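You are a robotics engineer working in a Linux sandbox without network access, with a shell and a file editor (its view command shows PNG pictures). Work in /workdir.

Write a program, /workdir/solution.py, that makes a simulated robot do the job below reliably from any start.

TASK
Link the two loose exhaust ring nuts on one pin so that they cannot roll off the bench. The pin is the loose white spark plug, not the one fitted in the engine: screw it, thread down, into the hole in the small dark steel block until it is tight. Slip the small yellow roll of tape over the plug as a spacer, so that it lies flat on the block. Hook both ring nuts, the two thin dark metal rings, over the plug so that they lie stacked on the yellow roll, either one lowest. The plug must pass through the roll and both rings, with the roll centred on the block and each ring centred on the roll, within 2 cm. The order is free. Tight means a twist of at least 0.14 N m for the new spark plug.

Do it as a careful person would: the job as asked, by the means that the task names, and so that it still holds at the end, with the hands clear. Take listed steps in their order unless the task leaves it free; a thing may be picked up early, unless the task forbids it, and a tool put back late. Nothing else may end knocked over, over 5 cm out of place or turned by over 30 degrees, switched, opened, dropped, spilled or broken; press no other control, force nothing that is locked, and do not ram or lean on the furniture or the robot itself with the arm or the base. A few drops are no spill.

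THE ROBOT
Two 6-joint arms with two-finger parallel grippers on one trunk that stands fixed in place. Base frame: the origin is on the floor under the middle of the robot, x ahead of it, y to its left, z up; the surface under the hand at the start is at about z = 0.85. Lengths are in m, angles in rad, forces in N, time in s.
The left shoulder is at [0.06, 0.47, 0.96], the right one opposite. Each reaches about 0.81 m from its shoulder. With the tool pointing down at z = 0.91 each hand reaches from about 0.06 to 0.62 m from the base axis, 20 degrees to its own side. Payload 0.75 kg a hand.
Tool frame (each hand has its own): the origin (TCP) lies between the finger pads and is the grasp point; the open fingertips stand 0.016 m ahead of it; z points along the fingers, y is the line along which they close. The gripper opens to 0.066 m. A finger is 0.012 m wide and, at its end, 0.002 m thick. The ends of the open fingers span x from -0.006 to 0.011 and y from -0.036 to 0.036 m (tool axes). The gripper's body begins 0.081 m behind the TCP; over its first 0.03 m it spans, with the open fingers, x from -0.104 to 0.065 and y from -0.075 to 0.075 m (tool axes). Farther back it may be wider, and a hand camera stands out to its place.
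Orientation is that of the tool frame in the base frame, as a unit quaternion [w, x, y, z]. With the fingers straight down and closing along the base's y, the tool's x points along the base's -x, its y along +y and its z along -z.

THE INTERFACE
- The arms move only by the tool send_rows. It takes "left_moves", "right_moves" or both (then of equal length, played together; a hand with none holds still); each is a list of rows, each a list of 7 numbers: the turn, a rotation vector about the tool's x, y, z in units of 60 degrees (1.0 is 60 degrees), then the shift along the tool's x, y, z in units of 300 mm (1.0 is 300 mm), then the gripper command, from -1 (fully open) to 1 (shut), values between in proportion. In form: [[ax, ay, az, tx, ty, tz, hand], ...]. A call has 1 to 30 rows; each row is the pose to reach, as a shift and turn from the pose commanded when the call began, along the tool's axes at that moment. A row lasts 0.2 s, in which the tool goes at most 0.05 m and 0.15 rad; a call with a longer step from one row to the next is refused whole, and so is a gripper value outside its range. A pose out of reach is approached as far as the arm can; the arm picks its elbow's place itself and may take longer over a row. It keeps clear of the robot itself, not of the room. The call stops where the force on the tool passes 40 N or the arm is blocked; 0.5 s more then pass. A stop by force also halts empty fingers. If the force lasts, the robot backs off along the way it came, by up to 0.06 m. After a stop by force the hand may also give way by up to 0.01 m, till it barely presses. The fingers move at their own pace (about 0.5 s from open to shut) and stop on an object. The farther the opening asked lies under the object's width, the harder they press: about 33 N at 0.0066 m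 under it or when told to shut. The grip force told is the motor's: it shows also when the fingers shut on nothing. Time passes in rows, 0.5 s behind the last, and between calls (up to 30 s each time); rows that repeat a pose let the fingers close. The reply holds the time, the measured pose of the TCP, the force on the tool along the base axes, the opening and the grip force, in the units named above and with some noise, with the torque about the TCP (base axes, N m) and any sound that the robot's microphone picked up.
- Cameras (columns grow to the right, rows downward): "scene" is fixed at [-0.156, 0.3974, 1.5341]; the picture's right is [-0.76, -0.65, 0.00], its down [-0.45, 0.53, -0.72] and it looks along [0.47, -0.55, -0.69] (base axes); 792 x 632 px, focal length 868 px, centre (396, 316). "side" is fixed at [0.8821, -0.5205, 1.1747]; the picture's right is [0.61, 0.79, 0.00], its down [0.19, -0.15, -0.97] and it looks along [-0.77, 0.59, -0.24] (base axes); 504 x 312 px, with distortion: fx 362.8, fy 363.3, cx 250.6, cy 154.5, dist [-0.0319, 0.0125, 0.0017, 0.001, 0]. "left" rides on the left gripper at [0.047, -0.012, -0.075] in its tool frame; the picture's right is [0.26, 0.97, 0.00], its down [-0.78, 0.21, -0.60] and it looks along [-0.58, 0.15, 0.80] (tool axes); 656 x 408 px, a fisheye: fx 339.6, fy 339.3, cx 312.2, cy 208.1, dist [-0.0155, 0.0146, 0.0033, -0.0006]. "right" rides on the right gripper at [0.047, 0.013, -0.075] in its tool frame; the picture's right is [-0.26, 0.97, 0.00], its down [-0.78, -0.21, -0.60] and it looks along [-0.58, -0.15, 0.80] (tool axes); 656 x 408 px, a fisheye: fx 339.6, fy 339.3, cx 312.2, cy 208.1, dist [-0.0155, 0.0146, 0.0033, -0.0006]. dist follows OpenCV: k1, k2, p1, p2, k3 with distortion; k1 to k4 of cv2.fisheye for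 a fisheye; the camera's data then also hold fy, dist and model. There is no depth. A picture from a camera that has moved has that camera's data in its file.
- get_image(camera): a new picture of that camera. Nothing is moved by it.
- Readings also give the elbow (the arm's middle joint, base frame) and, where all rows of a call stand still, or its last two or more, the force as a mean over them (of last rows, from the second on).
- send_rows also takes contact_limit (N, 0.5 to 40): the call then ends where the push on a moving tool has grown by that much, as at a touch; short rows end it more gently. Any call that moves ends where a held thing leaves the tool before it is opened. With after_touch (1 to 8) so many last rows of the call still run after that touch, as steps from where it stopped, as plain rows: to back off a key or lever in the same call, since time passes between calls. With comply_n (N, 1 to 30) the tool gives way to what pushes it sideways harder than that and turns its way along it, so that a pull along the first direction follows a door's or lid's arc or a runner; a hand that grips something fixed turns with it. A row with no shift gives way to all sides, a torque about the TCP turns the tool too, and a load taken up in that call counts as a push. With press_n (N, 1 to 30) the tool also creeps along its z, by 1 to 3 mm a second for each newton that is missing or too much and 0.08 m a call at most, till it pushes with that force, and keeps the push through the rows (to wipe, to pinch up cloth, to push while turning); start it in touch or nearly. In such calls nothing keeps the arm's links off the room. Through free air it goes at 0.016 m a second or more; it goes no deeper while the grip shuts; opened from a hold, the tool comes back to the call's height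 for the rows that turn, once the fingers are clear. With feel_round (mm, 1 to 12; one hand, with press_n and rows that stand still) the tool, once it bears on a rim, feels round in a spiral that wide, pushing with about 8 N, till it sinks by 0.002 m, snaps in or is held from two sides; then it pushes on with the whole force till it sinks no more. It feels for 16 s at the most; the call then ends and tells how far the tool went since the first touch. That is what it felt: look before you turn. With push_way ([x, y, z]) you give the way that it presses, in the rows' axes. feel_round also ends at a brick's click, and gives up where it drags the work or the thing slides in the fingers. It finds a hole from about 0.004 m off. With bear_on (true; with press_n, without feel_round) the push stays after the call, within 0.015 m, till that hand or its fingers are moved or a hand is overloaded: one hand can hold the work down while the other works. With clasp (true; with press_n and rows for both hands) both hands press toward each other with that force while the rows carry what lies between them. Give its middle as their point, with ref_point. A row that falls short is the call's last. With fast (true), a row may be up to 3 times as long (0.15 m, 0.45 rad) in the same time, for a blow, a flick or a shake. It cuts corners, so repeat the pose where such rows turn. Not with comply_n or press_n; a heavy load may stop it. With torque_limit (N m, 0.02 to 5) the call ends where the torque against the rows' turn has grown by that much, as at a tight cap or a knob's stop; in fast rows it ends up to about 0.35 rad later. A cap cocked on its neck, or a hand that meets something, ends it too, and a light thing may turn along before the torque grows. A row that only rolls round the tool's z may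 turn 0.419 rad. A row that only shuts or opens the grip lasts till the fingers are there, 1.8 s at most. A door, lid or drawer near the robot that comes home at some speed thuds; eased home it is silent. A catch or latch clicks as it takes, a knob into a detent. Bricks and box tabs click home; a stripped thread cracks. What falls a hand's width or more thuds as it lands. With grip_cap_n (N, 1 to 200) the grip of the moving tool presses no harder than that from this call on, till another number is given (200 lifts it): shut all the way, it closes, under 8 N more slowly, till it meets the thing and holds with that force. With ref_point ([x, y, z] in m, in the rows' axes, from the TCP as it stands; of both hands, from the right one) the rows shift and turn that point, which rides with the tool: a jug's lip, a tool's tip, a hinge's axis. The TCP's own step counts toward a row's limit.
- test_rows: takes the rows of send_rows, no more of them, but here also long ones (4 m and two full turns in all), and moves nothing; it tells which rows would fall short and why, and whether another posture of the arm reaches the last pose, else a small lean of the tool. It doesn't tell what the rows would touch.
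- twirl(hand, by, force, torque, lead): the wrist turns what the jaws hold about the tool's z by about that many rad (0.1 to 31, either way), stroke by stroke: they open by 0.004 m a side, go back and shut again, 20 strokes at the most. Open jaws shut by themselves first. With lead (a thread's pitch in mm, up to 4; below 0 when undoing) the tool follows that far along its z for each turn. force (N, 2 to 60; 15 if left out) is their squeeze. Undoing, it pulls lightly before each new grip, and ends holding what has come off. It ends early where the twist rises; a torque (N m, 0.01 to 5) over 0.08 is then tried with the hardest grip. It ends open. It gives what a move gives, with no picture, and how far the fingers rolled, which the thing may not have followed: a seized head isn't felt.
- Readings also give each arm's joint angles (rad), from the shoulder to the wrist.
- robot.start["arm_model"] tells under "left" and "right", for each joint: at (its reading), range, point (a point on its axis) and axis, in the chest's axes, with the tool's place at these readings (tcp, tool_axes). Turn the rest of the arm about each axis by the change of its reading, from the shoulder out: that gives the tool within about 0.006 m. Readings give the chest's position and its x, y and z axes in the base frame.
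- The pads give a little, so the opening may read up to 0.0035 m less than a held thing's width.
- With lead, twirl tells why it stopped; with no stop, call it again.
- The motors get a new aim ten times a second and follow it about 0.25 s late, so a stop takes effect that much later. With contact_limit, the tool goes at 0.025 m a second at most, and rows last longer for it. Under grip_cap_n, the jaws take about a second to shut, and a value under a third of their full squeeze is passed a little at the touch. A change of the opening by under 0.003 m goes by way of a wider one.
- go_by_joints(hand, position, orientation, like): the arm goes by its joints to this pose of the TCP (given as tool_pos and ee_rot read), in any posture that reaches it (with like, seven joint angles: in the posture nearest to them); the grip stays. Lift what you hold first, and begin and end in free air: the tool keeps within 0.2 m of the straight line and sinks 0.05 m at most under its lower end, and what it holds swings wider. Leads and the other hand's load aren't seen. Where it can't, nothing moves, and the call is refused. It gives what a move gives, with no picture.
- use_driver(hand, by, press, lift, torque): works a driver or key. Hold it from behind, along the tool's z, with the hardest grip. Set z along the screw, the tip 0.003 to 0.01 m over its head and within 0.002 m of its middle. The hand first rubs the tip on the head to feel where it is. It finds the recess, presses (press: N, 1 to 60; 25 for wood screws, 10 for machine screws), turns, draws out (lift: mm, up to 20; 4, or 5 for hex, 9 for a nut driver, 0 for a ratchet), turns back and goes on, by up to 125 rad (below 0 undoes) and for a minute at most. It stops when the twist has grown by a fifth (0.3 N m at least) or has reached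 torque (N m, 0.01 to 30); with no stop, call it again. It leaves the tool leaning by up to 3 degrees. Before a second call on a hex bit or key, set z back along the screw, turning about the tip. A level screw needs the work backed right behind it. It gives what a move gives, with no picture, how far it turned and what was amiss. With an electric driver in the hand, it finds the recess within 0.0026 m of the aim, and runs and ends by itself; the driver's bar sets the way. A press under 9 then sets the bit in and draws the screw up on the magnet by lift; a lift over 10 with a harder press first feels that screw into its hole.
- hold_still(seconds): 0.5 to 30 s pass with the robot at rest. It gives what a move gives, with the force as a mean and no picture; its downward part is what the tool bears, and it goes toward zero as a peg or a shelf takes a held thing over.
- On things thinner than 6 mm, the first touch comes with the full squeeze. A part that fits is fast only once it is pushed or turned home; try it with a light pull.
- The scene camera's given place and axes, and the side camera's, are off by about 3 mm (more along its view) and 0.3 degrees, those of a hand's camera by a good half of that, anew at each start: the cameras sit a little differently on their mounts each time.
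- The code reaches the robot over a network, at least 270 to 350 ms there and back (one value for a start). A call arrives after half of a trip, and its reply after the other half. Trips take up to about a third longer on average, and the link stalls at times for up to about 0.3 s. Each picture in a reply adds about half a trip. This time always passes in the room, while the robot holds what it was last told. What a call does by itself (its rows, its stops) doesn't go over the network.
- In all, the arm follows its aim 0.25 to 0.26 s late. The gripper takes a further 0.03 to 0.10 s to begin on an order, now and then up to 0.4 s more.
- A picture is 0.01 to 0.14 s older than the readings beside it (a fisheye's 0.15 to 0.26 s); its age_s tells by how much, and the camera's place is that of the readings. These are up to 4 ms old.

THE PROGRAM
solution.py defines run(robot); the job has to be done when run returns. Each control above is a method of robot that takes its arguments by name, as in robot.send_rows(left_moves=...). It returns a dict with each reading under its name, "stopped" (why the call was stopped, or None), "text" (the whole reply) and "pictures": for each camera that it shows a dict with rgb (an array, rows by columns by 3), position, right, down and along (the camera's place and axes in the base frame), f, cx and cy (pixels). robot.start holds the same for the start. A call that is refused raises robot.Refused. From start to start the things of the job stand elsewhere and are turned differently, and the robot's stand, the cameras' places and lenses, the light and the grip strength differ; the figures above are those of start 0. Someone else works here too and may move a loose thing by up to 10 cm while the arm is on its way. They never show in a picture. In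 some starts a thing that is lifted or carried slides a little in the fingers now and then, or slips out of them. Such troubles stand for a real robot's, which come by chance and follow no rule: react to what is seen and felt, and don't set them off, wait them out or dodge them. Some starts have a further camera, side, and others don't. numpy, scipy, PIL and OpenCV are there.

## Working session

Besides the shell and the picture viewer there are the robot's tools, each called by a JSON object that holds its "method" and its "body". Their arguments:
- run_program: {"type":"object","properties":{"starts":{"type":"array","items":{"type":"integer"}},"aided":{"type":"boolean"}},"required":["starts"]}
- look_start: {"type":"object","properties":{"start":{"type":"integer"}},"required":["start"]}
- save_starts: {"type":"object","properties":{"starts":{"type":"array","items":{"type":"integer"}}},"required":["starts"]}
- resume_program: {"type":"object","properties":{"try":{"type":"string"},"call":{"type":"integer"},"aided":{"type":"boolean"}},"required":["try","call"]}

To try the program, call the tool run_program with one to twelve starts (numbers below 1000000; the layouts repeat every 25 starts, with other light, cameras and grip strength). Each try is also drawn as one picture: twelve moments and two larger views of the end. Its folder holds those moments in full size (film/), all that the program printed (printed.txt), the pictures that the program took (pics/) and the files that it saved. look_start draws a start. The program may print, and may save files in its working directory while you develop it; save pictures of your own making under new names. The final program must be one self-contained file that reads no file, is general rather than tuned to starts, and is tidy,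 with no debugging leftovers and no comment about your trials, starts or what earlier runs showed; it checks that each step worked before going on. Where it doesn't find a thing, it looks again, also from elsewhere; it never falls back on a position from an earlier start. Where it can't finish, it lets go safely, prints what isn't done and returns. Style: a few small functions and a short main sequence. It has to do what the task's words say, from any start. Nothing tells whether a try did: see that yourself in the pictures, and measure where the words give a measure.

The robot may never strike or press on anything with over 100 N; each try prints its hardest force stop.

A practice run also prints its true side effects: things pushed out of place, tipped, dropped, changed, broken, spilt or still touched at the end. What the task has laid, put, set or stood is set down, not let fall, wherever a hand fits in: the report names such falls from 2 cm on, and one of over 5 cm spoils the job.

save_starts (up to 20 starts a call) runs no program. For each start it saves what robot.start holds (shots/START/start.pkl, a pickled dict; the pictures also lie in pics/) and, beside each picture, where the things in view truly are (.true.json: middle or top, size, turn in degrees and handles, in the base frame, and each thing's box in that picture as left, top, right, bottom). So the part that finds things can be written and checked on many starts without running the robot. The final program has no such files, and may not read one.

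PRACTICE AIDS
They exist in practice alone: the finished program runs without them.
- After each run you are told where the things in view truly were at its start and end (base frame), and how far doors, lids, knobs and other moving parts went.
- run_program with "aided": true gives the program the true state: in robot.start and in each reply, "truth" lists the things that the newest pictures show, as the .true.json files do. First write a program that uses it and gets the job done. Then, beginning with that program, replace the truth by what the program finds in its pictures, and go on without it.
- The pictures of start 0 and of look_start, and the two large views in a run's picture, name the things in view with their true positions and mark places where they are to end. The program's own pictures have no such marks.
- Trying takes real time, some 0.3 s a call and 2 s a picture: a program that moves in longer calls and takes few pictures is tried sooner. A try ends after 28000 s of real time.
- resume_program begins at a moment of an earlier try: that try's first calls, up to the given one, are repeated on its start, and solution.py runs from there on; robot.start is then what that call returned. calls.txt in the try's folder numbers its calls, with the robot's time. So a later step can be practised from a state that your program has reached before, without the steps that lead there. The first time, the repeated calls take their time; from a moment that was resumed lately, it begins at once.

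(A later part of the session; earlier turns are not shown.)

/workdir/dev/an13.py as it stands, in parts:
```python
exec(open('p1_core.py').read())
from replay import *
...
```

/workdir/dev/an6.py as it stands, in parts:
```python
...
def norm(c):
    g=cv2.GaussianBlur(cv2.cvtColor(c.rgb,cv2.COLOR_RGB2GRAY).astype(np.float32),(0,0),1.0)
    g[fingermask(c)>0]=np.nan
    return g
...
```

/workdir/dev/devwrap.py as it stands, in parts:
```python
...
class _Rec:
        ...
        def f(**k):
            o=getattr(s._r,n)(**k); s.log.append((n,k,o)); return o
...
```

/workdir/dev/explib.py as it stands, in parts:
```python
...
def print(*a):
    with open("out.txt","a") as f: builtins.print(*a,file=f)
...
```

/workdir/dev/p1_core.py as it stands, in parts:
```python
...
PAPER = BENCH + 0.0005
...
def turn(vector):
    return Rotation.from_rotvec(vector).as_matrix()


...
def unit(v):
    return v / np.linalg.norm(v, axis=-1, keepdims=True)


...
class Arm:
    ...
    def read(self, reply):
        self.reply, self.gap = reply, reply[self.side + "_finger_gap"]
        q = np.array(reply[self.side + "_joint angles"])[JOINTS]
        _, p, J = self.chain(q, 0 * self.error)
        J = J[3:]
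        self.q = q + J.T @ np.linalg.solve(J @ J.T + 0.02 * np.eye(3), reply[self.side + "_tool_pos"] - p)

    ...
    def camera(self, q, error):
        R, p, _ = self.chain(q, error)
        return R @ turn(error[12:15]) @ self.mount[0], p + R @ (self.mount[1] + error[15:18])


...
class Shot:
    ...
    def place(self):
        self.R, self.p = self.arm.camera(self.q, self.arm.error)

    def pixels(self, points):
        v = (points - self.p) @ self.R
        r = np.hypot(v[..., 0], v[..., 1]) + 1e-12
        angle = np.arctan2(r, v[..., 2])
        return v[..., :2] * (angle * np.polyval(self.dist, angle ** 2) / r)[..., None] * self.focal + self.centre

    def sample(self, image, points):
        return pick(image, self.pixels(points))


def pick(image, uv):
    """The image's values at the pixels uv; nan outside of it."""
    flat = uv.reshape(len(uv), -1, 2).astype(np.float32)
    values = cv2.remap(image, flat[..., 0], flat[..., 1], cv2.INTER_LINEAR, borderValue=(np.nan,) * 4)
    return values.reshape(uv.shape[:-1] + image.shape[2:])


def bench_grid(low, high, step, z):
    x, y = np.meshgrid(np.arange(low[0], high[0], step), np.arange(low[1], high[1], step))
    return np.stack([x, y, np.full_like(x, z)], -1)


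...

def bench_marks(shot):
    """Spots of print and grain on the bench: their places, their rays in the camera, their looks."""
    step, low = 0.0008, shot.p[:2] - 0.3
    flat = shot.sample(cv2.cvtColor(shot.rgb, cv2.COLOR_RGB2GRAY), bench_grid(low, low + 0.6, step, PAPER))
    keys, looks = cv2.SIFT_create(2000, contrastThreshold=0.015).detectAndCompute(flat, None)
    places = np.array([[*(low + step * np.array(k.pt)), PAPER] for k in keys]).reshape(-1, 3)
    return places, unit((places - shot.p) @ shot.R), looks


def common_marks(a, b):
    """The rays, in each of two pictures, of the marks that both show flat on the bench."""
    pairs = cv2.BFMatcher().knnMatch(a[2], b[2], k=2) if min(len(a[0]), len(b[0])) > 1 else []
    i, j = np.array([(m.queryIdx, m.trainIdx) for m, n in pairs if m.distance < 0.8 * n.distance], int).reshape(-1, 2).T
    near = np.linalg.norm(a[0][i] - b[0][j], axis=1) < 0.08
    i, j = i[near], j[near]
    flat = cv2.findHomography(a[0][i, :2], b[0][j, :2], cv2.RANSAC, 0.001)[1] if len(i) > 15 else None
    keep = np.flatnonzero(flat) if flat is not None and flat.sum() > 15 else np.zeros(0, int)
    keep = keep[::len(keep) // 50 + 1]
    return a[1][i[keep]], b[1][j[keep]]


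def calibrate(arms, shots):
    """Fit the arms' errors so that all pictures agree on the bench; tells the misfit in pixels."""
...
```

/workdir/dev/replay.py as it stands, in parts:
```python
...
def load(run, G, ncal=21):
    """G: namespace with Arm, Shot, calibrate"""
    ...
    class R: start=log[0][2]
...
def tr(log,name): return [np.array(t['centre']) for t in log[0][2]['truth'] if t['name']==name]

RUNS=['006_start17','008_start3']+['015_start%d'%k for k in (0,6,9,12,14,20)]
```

```bash
cd /workdir/dev; python - <<'E'
s=open('p1_core.py').read()
a=s.index('def bench_marks'); b=s.index('def common_marks')
s=s[:a]+'''def bench_marks(shot):
    """Spots of print on the white pages: their places, their rays in the camera, their looks."""
    step, low = 0.0008, shot.p[:2] - 0.3
    flat = shot.sample(shot.tone, bench_grid(low, low + 0.6, step, PAPER))
    flat = np.clip(np.nan_to_num(np.exp(flat.min(-1)) - 12), 0, 255).astype(np.uint8)
    white = cv2.dilate(flat, np.ones((9, 9))) > 0.7 * np.percentile(flat, 99)
    white = cv2.morphologyEx(white.astype(np.uint8), cv2.MORPH_OPEN, np.ones((41, 41)))
    keys, looks = cv2.SIFT_create(1500, contrastThreshold=0.01).detectAndCompute(flat, white)
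    places = np.array([[*(low + step * np.array(k.pt)), PAPER] for k in keys]).reshape(-1, 3)
    return places, unit((places - shot.p) @ shot.R), looks


'''+s[b:]
open('p1_core.py','w').write(s)
E
cat > p2_see.py <<'E'


# ---------------------------------------------------------------- finding things

def arcs(radius, height, pieces, start=0, end=360, weight=1):
    """Stretches of a circle round a thing's axis (mm), counted from the side that faces the camera."""
    angle = np.radians(start + (end - start) * (np.arange(pieces * 4) + 0.5) / (pieces * 4)).reshape(-1, 4)
    return np.stack(np.broadcast_arrays(radius * np.cos(angle), radius * np.sin(angle), height, weight), -1)


def flanks(radius, low, high, pieces=1):
    """The two sides of a cylinder as the camera sees them."""
    return np.vstack([edges([(0, side * radius, low), (0, side * radius, high)], pieces) for side in (1, -1)])


def edges(corners, pieces):
    along = (np.arange(pieces * 4) + 0.5)[:, None] / (pieces * 4)
    lines = [a + along * (b - a) for a, b in zip(np.array(corners), np.array(corners[1:]))]
    return np.pad(np.reshape(lines, (-1, 4, 3)), ((0, 0), (0, 0), (0, 1)), constant_values=1)


class Shape:
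    """Stretches along which a thing shows an edge (or none, with a negative weight), about the middle of its foot."""

    def __init__(self, name, parts, round=True):
        stretches = np.vstack(parts)
        self.name, self.round = name, round
        self.points, self.weight = stretches[..., :3] * 1e-3, stretches[:, 0, 3]


PLUG = Shape("plug", [flanks(6.1, 34, 47), flanks(5.7, 48, 61), flanks(2.9, 65, 73), flanks(11, 21, 29), flanks(7, 1, 12),
                      arcs(5.7, 62, 3), arcs(2.9, 74, 1, 90, 270), arcs(2.9, 64, 1, -90, 90), arcs(6.3, 32, 2, -90, 90)])
HEXAGON = Shape("hexagon", [edges([(11.9 * np.sin(a), 11.9 * np.cos(a), 29) for a in np.radians(30 + 60 * np.arange(7))], 1)], False)
HOLE = Shape("block", [arcs(7.1, 22, 6), arcs(14, 22, 4, weight=-0.7), arcs(22, 22, 6, weight=-0.5)])
BLOCK = Shape("block", [arcs(7.1, 22, 8), edges([(40, 30, 22), (-40, 30, 22), (-40, -30, 22), (40, -30, 22), (40, 30, 22)], 3)], False)
TAPE = Shape("tape", [arcs(30.8, 19, 6, 90, 270), arcs(20.2, 19, 8), arcs(17.5, 19, 8), arcs(30.8, 0, 4, -80, 80),
                      arcs(25.5, 19, 6, weight=-1)])
RING = Shape("ring", [arcs(21.5, 8, 6, 90, 270), arcs(18, 8, 6, -90, 90), arcs(21.5, 0, 6, -90, 90), arcs(18, 0, 5, 110, 250)])


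def match(shape, shots, R, p, reach):
    """How well the pictures show the shape at each of the poses R, p: edges within reach pixels of its outline."""
    total, seen = 0, 0
    for shot in shots:
        axes = np.broadcast_to(R, p.shape + (3,))
        if shape.round:
            across = unit(np.cross(axes[..., 2], shot.p - p))
            axes = np.stack([np.cross(across, axes[..., 2]), across, axes[..., 2]], -1)
        points = (shape.points.reshape(-1, 3) @ axes.swapaxes(1, 2) + p[:, None]).astype(np.float32)
        uv = shot.pixels(points).reshape(len(p), -1, 4, 2)
        normal = unit(np.gradient(uv, axis=2) + 1e-6)[..., ::-1] * [reach, -reach]
        step = np.linalg.norm((pick(shot.tone, uv + normal) - pick(shot.tone, uv - normal)).mean(2), axis=-1)
        total = total + np.nan_to_num(step / (step + 0.4)) @ shape.weight
        seen = seen + np.isfinite(step) @ shape.weight.clip(0)
    return total / (seen + 0.3 * shape.weight.clip(0).sum())


def fit(shape, shots, R, p, shift, tilt=(0, 0, 0), axes=np.eye(3), about=0.0):
    """The best pose near R, p and its match. Shift and tilt say how far off it may be along and about the axes."""
    random, mean, spread = np.random.default_rng(0), np.zeros(6), np.r_[shift, tilt]
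    for reach in (3, 2.5, 2, 1.5, 1.2, 1, 1):
        x = mean + spread * random.standard_normal((400, 6))
        x[0] = mean
        Rs = turn(x[:, 3:] @ axes.T) @ R
        ps = p + x[:, :3] @ axes.T + about * (R[:, 2] - Rs[..., 2])
        scores = match(shape, shots, Rs, ps, reach)
        best = np.argsort(-scores)[:16]
        mean, spread = x[best[0]], 0.3 * spread + 0.7 * x[best].std(0)
    return Rs[best[0]], ps[best[0]], scores[best[0]]


def search(shape, shots, low, high, count=12):
    """The likeliest places of a thing that stands on the bench, as (axes, place, match), the best first."""
    grid = bench_grid(low, high, 0.0025, PAPER)
    scores = np.array([match(shape, shots, np.eye(3), row, 2.5) for row in grid])
    peaks = np.flatnonzero(scores == cv2.dilate(scores, np.ones((9, 9))))
    peaks = peaks[np.argsort(-scores.flat[peaks])[:count]]
    found = [fit(shape, shots, np.eye(3), p, (0.0015, 0.0015, 0)) for p in grid.reshape(-1, 3)[peaks]]
    return sorted(found, key=lambda f: -f[2])
E
cat > an14.py <<'E'
exec(open('p1_core.py').read()); exec(open('p2_see.py').read())
from replay import *
import time,warnings; warnings.simplefilter('ignore')
for run in sys.argv[1:] or RUNS:
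    log,arms,shots=load(run,globals())
    for a in arms.values(): a.error=0*a.error
    for s in shots: s.place()
    t=time.time(); print(run,calibrate(list(arms.values()),shots[:21]),round(time.time()-t,1))
    st=log[0][2]; pickle.dump((arms['left'].error,arms['right'].error),open('/workdir/dev/cal_%.5f_%.1f.pkl'%(st['pictures']['right']['position'][0],st['pictures']['right']['f']),'wb'))
    for s in shots: s.place()
    for a in arms.values(): print('   ',np.round(np.degrees(a.error[:6]),2),np.round(a.error[6:9]*1e3,1),np.round(np.degrees(a.error[9:15]),2),np.round(a.error[15:]*1e3,1))
    r=''
    for n,sh in (('new spark plug',PLUG),('spark plug stand',HOLE),('insulating tape',TAPE),('exhaust ring nut',RING)):
        for c in tr(log,n):
            c=np.r_[c[:2],PAPER]; R,p,sc=fit(sh,shots[:21],np.eye(3),c,(0.002,0.002,0.001)); r+=f' {sh.name} {np.round((p-c)*1e3,1)} {sc:.2f}'
    print('   ',r)
E
python an14.py
```

```text
006_start17 (np.float64(0.39627783511074843), 2746) 4.9
    [-0.27 -0.22  0.34  1.03  0.49 -5.23] [ 0.8 -1.1  1.3] [ 0.01  0.09  0.   -0.18 -0.18  0.01] [1.6 1.8 1.7]
    [ 1.47  0.24 -0.09 -4.29 -0.08  3.42] [-0.8  1.1  0.2] [-0.05  0.03  0.01 -0.13 -0.03  0.  ] [-0.6  1.2  2.3]
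     plug [-0.5 -1.3  0.4] 0.48 block [-0.6 -1.  -0.7] 0.64 tape [-0.2 -1.5 -0.2] 0.48 ring [-0.  -1.5 -1.1] 0.52 ring [-0.3 -0.9 -0.3] 0.65
008_start3 (np.float64(0.39201900103586257), 2879) 4.3
    [ 1.06  0.5   0.17 -4.29  0.62  0.78] [-0.3 -2.3  0.8] [-0.02 -0.33 -0.01  0.14  0.07 -0.01] [0.8 1.7 0.8]
    [ 0.43 -0.15  0.18 -0.52 -0.03 -0.39] [ 0.3  2.3 -0.5] [-0.02  0.1   0.    0.24  0.02 -0.02] [-3.5  1.4  0.3]
     plug [-1.7  3.3  0.2] 0.49 block [-2.   3.5 -0.7] 0.60 tape [-0.9  4.  -0.3] 0.47 ring [-1.8  2.3 -1.8] 0.55 ring [-2.   3.1 -0.2] 0.67
015_start0 (np.float64(0.397539213885806), 2066) 4.2
    [ 0.3   0.32 -0.14 -0.11 -0.62 -2.04] [-0.7  0.5  1. ] [ 0.04 -0.08 -0.   -0.03 -0.18  0.01] [ 1.9 -1.7 -1.3]
    [-1.09 -0.53 -0.01  2.8   0.34  1.33] [ 0.7 -0.5 -2. ] [ 0.02  0.21 -0.01 -0.04 -0.19 -0.01] [-2.4  1.1  0.7]
     plug [ 0.7  0.6 -0.3] 0.41 block [ 0.9  0.7 -0.6] 0.50 tape [ 1.9 -0.8 -1.3] 0.44 ring [ 2.5  0.1 -1.1] 0.62 ring [ 2.9  0.6 -0.6] 0.61
015_start6 (np.float64(0.42090733856636264), 2042) 4.2
    [-0.58 -0.63  0.29  1.89  1.24  0.22] [ 0.9 -1.   0.2] [ 0.05  0.31  0.   -0.11 -0.14  0.01] [-1.6 -0.5 -0.3]
    [ 1.26  0.22  0.01 -4.49  1.55 -0.51] [-0.9  1.  -3.7] [ 0.14 -0.04  0.01 -0.04 -0.04  0.01] [ 0.4 -1.8 -0.9]
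     plug [-6.1 -3.1 -0.3] 0.46 block [-5.6 -3.1 -0.7] 0.63 tape [-5.9 -4.  -0.4] 0.49 ring [-5.  -3.6 -0.7] 0.57 ring [-4.9 -3.5 -0.6] 0.61
015_start9 (np.float64(0.35220720063378036), 3396) 5.4
    [-0.49  0.06 -0.39  1.14  1.68 -3.64] [ 0.2  1.  -0.8] [ 0.13 -0.07  0.   -0.01 -0.27  0.01] [-0.5  0.1 -0.6]
    [-0.1  -0.18  0.11  0.91  0.39  2.1 ] [-0.2 -1.  -0.4] [ 0.23  0.28 -0.   -0.05 -0.32  0.01] [ 2.2  0.9 -5.9]
     plug [-3.3  1.2 -0.4] 0.49 block [-3.6  1.4 -0.7] 0.63 tape [-3.5  1.5 -0.2] 0.54 ring [-3.6  0.9 -0.9] 0.56 ring [-4.6  1.   0. ] 0.69
015_start12 (np.float64(0.38742184784521194), 3020) 4.4
    [-0.22 -0.44  0.14 -0.04  0.3   0.03] [-0.5  1.9 -0.9] [-0.    0.11  0.   -0.11  0.01 -0.  ] [-0.8  1.   0.3]
    [-1.27  0.29  0.19  4.78 -1.34  0.07] [ 0.5 -1.9  1.7] [ 0.18 -0.18 -0.01 -0.08 -0.07 -0.01] [-4.1 -0.   2.5]
     plug [ 2.   3.9 -0.1] 0.45 block [ 1.3  3.8 -0.6] 0.63 tape [ 2.8  3.8 -0.5] 0.45 ring [ 1.2  3.  -0.2] 0.60 ring [ 1.1  3.  -0.1] 0.66
015_start14 (np.float64(0.4001444660693606), 2470) 4.8
    [-0.31  0.18 -0.52 -0.81  0.51  0.23] [-0.   0.9 -1.1] [-0.15  0.14  0.    0.05 -0.05 -0.  ] [ 2.5 -0.4 -1.6]
    [-0.34 -0.6  -0.11  3.3  -2.68 -2.07] [ 0.  -0.9 -0.2] [ 0.14  0.46 -0.    0.2   0.17 -0.01] [-1.2  0.7  0.9]
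     plug [6.2 6.4 0.2] 0.46 block [ 5.2  6.5 -0.5] 0.57 tape [7.4 6.  0. ] 0.45 ring [ 4.7  5.7 -0.2] 0.64 ring [ 4.5  6.  -0.1] 0.64
015_start20 (np.float64(0.36805862730197036), 1906) 4.3
    [ 0.74 -0.29  0.09 -1.3  -0.33 -1.44] [-0.1 -0.9  0.7] [ 0.14  0.21 -0.   -0.21 -0.38 -0.01] [-1.7  3.5  3.6]
    [ 0.47 -0.05  0.42 -2.46  0.82 -1.86] [ 0.1  0.9 -0.8] [ 0.03  0.04  0.    0.12 -0.01 -0.02] [ 1.5  2.6 -2.6]
     plug [-2.8 -2.2  0. ] 0.47 block [-2.7 -2.7 -0.2] 0.58 tape [-3.9 -3.2 -0.4] 0.49 ring [-0.2 -2.8 -0.6] 0.70 ring [ 0.4 -2.3 -0.2] 0.69
```

```bash
cd /workdir/dev; ls -la; cat p1_core.py
```

```text
total 4736
drwxr-xr-x 2 agent agent    4096 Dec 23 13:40 .
drwxr-xr-x 7 agent agent    4096 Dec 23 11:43 ..
-rw-r--r-- 1 agent agent    2482 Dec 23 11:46 an1.py
-rw-r--r-- 1 agent agent     479 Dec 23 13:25 an10.py
-rw-r--r-- 1 agent agent    1162 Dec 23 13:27 an11.py
-rw-r--r-- 1 agent agent     909 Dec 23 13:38 an12.py
-rw-r--r-- 1 agent agent    1637 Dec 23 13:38 an13.py
-rw-r--r-- 1 agent agent    1090 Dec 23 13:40 an14.py
-rw-r--r-- 1 agent agent    1504 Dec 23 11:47 an2.py
-rw-r--r-- 1 agent agent    2008 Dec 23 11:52 an3.py
-rw-r--r-- 1 agent agent     591 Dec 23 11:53 an4.py
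-rw-r--r-- 1 agent agent     809 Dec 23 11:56 an5.py
-rw-r--r-- 1 agent agent    2736 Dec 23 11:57 an6.py
-rw-r--r-- 1 agent agent    1770 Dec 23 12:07 an7.py
-rw-r--r-- 1 agent agent     664 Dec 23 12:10 an8.py
-rw-r--r-- 1 agent agent     683 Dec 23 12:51 an9.py
-rw-r--r-- 1 agent agent    3349 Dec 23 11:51 ba.py
-rw-r--r-- 1 agent agent     468 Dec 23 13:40 cal_0.21680_339.6.pkl
-rw-r--r-- 1 agent agent     468 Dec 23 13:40 cal_0.22230_339.6.pkl
-rw-r--r-- 1 agent agent     468 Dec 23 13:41 cal_0.22840_339.6.pkl
-rw-r--r-- 1 agent agent     468 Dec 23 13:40 cal_0.22910_339.6.pkl
-rw-r--r-- 1 agent agent     468 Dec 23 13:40 cal_0.23580_339.6.pkl
-rw-r--r-- 1 agent agent     468 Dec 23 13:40 cal_0.24740_339.6.pkl
-rw-r--r-- 1 agent agent     468 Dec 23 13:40 cal_0.25720_339.6.pkl
-rw-r--r-- 1 agent agent     468 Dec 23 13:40 cal_0.34980_339.6.pkl
-rw-r--r-- 1 agent agent    1898 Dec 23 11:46 cam.py
-rw-r--r-- 1 agent agent     774 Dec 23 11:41 crop.py
-rw-r--r-- 1 agent agent     681 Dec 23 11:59 devwrap.py
-rw-r--r-- 1 agent agent    2375 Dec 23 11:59 e1.py
-rw-r--r-- 1 agent agent     907 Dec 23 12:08 e2.py
-rw-r--r-- 1 agent agent     869 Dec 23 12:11 e3.py
-rw-r--r-- 1 agent agent    1334 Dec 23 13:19 e4.py
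-rw-r--r-- 1 agent agent     914 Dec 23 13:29 e5.py
-rw-r--r-- 1 agent agent    3161 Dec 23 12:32 ecommon.py
-rw-r--r-- 1 agent agent    1851 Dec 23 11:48 explib.py
-rw-r--r-- 1 agent agent     751 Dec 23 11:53 kin.py
-rw-r--r-- 1 agent agent 2557894 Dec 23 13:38 m1.png
-rw-r--r-- 1 agent agent 1598575 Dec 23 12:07 m2.png
-rw-r--r-- 1 agent agent     564 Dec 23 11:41 mont.py
-rw-r--r-- 1 agent agent   12320 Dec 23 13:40 p1_core.py
-rw-r--r-- 1 agent agent    4509 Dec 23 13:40 p2_see.py
-rw-r--r-- 1 agent agent    1369 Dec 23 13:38 replay.py
-rw-r--r-- 1 agent agent  163298 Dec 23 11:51 true_005_start11.pkl
-rw-r--r-- 1 agent agent  163340 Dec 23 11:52 true_005_start17.pkl
-rw-r--r-- 1 agent agent   88299 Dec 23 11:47 true_28.pkl
-rw-r--r-- 1 agent agent   85149 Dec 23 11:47 true_3.pkl
-rw-r--r-- 1 agent agent    1347 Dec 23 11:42 truth.py
import cv2
import numpy as np
from scipy.optimize import least_squares
from scipy.spatial.transform import Rotation

BENCH = 0.85
PAPER = BENCH + 0.0005
UP = np.array([0.0, 0.0, 1.0])
JAW = 0.066
JOINTS = [0, 1, 3, 4, 5, 6]
FRICTION = np.array([2.0, 13.0, 6.0, 2.0, 3.0, 3.0]) * 1e-3
STIFFNESS = np.array([250.0, 250.0, 250.0, 40.0, 40.0, 15.0])
FINGER = np.array([[7, 0, 17], [-5, 0, 17], [7, 3, 17], [8, 45, -22], [-18, 8, -50], [22, 12, -50], [22, 45, -50],
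                   [-25, 14, -75], [-25, 60, -75], [10, 14, -75]]) * 1e-3
ERROR_SIZE = np.repeat([0.05, 0.008, 0.004, 0.003, 0.002], [6, 3, 3, 3, 3])


# ---------------------------------------------------------------- geometry

def turn(vector):
    return Rotation.from_rotvec(vector).as_matrix()


def turn_vector(matrix):
    return Rotation.from_matrix(matrix).as_rotvec()


def unit(v):
    return v / np.linalg.norm(v, axis=-1, keepdims=True)


def apply(matrix, v):
    return (matrix @ v[..., None])[..., 0]


def attitude(heading, lean):
    """Tool axes for fingers that point down, leaning toward the heading (degrees)."""
    return Rotation.from_euler("ZY", [heading, 180 - lean], degrees=True).as_matrix()


# ---------------------------------------------------------------- arm

class Arm:
    """One arm, moved by where it truly is: its readings corrected by self.error."""

    def __init__(self, robot, side):
        self.robot, self.side = robot, side
        model = robot.start["arm_model"][side]
        chest = np.array(robot.start["chest position"])
        self.at, self.range, axes, points = (np.array(model[k])[JOINTS] for k in ("at", "range", "axis", "point"))
        self.axes, self.points, self.tcp = unit(axes), points + chest, model["tcp"] + chest
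        self.tool = turn(turn_vector(np.transpose(model["tool_axes"])))
        self.shoulder = self.points[1]
        self.error = np.zeros(len(ERROR_SIZE))
        self.read(robot.start)
        self.command, self.bias, self.opening, self.rows = self.q.copy(), np.zeros(6), JAW, []
        axes, place = camera_frame(robot.start["pictures"][side])
        self.mount = self.tool.T @ axes, self.tool.T @ (place - self.tcp)

    def chain(self, q, error):
        """Tool axes, TCP and Jacobian at joint readings q (one set or many)."""
        R = turn(error[9:12])
        t = self.shoulder - R @ self.shoulder + error[6:9]
        axes, points = [], []
        for k in range(6):
            axes.append(R @ self.axes[k])
            points.append(R @ self.points[k] + t)
            R = R @ turn(np.multiply.outer(q[..., k] + error[k] - self.at[k], self.axes[k]))
            t = points[k] - R @ self.points[k]
        p = R @ self.tcp + t
        columns = [np.concatenate(np.broadcast_arrays(a, np.cross(a, p - c)), -1) for a, c in zip(axes, points)]
        return R @ self.tool, p, np.stack(columns, -1)

    def pose(self, q=None):
        return self.chain(self.q if q is None else q, self.error)[:2]

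    def nominal(self, q):
        return self.chain(q, 0 * self.error)[:2]

    def solve(self, R, p, q, error=None):
        """Joint readings near q that bring the tool to R, p (one pose or many)."""
        q = np.zeros(np.shape(p)[:-1] + (6,)) + q
        for _ in range(40):
            R1, p1, J = self.chain(q, self.error if error is None else error)
            miss = np.concatenate([turn_vector(R @ R1.swapaxes(-1, -2)), p - p1], -1)
            if abs(miss).max() < 1e-5:
                break
            Jt = J.swapaxes(-1, -2)
            step = np.linalg.solve(Jt @ J + 1e-5 * np.eye(6), Jt @ miss[..., None])[..., 0]
            q = q + step / np.maximum(1, abs(step).max(-1, keepdims=True) / 0.4)
        return q

    def read(self, reply):
        self.reply, self.gap = reply, reply[self.side + "_finger_gap"]
        q = np.array(reply[self.side + "_joint angles"])[JOINTS]
        _, p, J = self.chain(q, 0 * self.error)
        J = J[3:]
        self.q = q + J.T @ np.linalg.solve(J @ J.T + 0.02 * np.eye(3), reply[self.side + "_tool_pos"] - p)

    def plan(self, path, opening=None, press=0):
        """Add rows through joint positions. Commands lead each joint by its friction, and by a push downward."""
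        if not self.rows:
            self.aim, self.way = self.q, np.zeros(6)
        self.opening = self.opening if opening is None else opening
        for target in path:
            going = abs(target - self.aim) > 1e-3
            self.way = np.where(going, np.sign(target - self.aim), self.way)
            self.aim = np.where(going, target, self.aim)
            push = -press * self.chain(target, self.error)[2][5] / STIFFNESS
            self.rows.append((target + self.bias + self.way * FRICTION + push, self.opening))

    def go(self, free=True, **limits):
        """Send the planned rows; tells why they were stopped, if they were. Free moves show the joints' sag."""
        rows, self.rows = self.rows, []
        for k in range(0, len(rows), 30):
            commands, openings = map(np.array, zip(*rows[k:k + 30]))
            R0, p0 = self.nominal(self.command)
            R, p = self.nominal(commands)
            moves = np.c_[turn_vector(R0.T @ R) / np.radians(60), (p - p0) @ R0 / 0.3, 1 - 2 * openings / JAW]
            self.read(self.robot.send_rows(**{self.side + "_moves": moves.tolist()}, **limits))
            self.command = commands[-1]
            if self.reply["stopped"]:
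                self.command = self.q.copy()
                return self.reply["stopped"]
        if free:
            offset = self.command - self.q
            held = np.clip(self.bias, offset - FRICTION, offset + FRICTION)
            self.bias = np.where(self.way != 0, offset - self.way * FRICTION, held)

    def line(self, R, p, step=0.03):
        """Joint positions along the straight way to R, p from the end of the planned rows."""
        path = [self.aim if self.rows else self.q]
        R0, p0 = self.pose(path[0])
        w = turn_vector(R @ R0.T)
        n = int(max(np.linalg.norm(p - p0) / step, np.linalg.norm(w) / 0.1)) + 1
        for s in np.arange(1, n + 1) / n:
            path.append(self.solve(turn(w * s) @ R0, p0 + (p - p0) * s, path[-1]))
        return path[1:]

    def move(self, R, p, step=0.03, opening=None, **limits):
        path = self.line(R, np.asarray(p), step)
        self.plan(path + path[-1:], opening)
        return self.go(**limits)

    def settle(self, R, p, within=0.001, tries=5):
        """Move to R, p and correct what friction leaves; tells whether it got there."""
        for _ in range(tries):
            self.move(R, p)
            R1, p1 = self.pose()
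            if np.linalg.norm(p1 - p) < within and np.linalg.norm(turn_vector(R1 @ R.T)) < 12 * within:
                return True
        return False

    def grip(self, opening):
        self.plan([self.q])
        self.plan([self.q], opening)
        self.go(free=False)

    def look(self):
        return Shot(self, self.robot.get_image(camera=self.side)["pictures"][self.side])

    def camera(self, q, error):
        R, p, _ = self.chain(q, error)
        return R @ turn(error[12:15]) @ self.mount[0], p + R @ (self.mount[1] + error[15:18])


# ---------------------------------------------------------------- pictures

def camera_frame(picture):
    axes = np.column_stack([picture["right"], picture["down"], picture["along"]])
    return turn(turn_vector(axes)), np.array(picture["position"], float)


class Shot:
    """A picture from a hand's fisheye camera, with the place it was taken from."""

    def __init__(self, arm, picture):
        self.arm, self.rgb = arm, picture["rgb"]
        self.focal = np.array([picture["f"], picture["fy"]])
        self.centre = np.array([picture["cx"], picture["cy"]])
        self.dist = np.r_[np.array(picture["dist"])[::-1], 1]
        axes, place = camera_frame(picture)
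        R = axes @ arm.mount[0].T
        self.q = arm.solve(R, place - R @ arm.mount[1], arm.q, 0 * arm.error)
        self.place()
        self.tone = np.log(cv2.GaussianBlur(self.rgb.astype(np.float32), (0, 0), 0.7) + 12)
        R, p = arm.pose(self.q)
        for side in (1, -1):
            edges = np.linspace(FINGER[:, None], FINGER, 5).reshape(-1, 3) + [0, arm.gap / 2, 0]
            outline = cv2.convexHull(self.pixels(p + edges * [1, side, 1] @ R.T).astype(np.int32))
            cv2.fillPoly(self.tone, [outline], (np.nan,) * 3)

    def place(self):
        self.R, self.p = self.arm.camera(self.q, self.arm.error)

    def pixels(self, points):
        v = (points - self.p) @ self.R
        r = np.hypot(v[..., 0], v[..., 1]) + 1e-12
        angle = np.arctan2(r, v[..., 2])
        return v[..., :2] * (angle * np.polyval(self.dist, angle ** 2) / r)[..., None] * self.focal + self.centre

    def sample(self, image, points):
        return pick(image, self.pixels(points))


def pick(image, uv):
    """The image's values at the pixels uv; nan outside of it."""
    flat = uv.reshape(len(uv), -1, 2).astype(np.float32)
    values = cv2.remap(image, flat[..., 0], flat[..., 1], cv2.INTER_LINEAR, borderValue=(np.nan,) * 4)
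    return values.reshape(uv.shape[:-1] + image.shape[2:])


def bench_grid(low, high, step, z):
    x, y = np.meshgrid(np.arange(low[0], high[0], step), np.arange(low[1], high[1], step))
    return np.stack([x, y, np.full_like(x, z)], -1)


# ---------------------------------------------------------------- calibration

def bench_marks(shot):
    """Spots of print on the white pages: their places, their rays in the camera, their looks."""
    step, low = 0.0008, shot.p[:2] - 0.3
    flat = shot.sample(shot.tone, bench_grid(low, low + 0.6, step, PAPER))
    flat = np.clip(np.nan_to_num(np.exp(flat.min(-1)) - 12), 0, 255).astype(np.uint8)
    white = cv2.dilate(flat, np.ones((9, 9))) > 0.7 * np.percentile(flat, 99)
    white = cv2.morphologyEx(white.astype(np.uint8), cv2.MORPH_OPEN, np.ones((41, 41)))
    keys, looks = cv2.SIFT_create(1500, contrastThreshold=0.01).detectAndCompute(flat, white)
    places = np.array([[*(low + step * np.array(k.pt)), PAPER] for k in keys]).reshape(-1, 3)
    return places, unit((places - shot.p) @ shot.R), looks


def common_marks(a, b):
    """The rays, in each of two pictures, of the marks that both show flat on the bench."""
    pairs = cv2.BFMatcher().knnMatch(a[2], b[2], k=2) if min(len(a[0]), len(b[0])) > 1 else []
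    i, j = np.array([(m.queryIdx, m.trainIdx) for m, n in pairs if m.distance < 0.8 * n.distance], int).reshape(-1, 2).T
    near = np.linalg.norm(a[0][i] - b[0][j], axis=1) < 0.08
    i, j = i[near], j[near]
    flat = cv2.findHomography(a[0][i, :2], b[0][j, :2], cv2.RANSAC, 0.001)[1] if len(i) > 15 else None
    keep = np.flatnonzero(flat) if flat is not None and flat.sum() > 15 else np.zeros(0, int)
    keep = keep[::len(keep) // 50 + 1]
    return a[1][i[keep]], b[1][j[keep]]


def calibrate(arms, shots):
    """Fit the arms' errors so that all pictures agree on the bench; tells the misfit in pixels."""
    marks = [bench_marks(s) for s in shots]
    links = [(i, j, *common_marks(marks[i], marks[j])) for i in range(len(shots)) for j in range(i)]
    first, second = (np.concatenate([np.full(len(link[2]), link[k]) for link in links]) for k in (0, 1))
    ray1, ray2 = (np.concatenate([link[k] for link in links]) for k in (2, 3))
    joints = np.array([s.q for s in shots])

    def misfit(x):
        R, p = np.zeros((len(shots), 3, 3)), np.zeros((len(shots), 3))
        for arm, error in zip(arms, x.reshape(len(arms), -1) * ERROR_SIZE):
            own = np.array([s.arm is arm for s in shots])
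            R[own], p[own] = arm.camera(joints[own], error)
        ray = apply(R[first], ray1)
        mark = p[first] + ray * ((PAPER - p[first, 2]) / ray[:, 2])[:, None]
        return (unit(mark - p[second]) - apply(R[second], ray2)) * shots[0].focal[0]

    x = np.concatenate([arm.error / ERROR_SIZE for arm in arms])
    for scale in (20, 3, 1, 0.6, 0.6):
        weight = 1 / np.sqrt(1 + (misfit(x) ** 2).sum(1, keepdims=True) / scale ** 2)
        x = least_squares(lambda x: np.r_[(misfit(x) * weight).ravel(), x], x, max_nfev=3).x
    for arm, error in zip(arms, x.reshape(len(arms), -1) * ERROR_SIZE):
        arm.error = error
    for shot in shots:
        shot.place()
    return np.median(np.linalg.norm(misfit(x), axis=1)), len(first)
```

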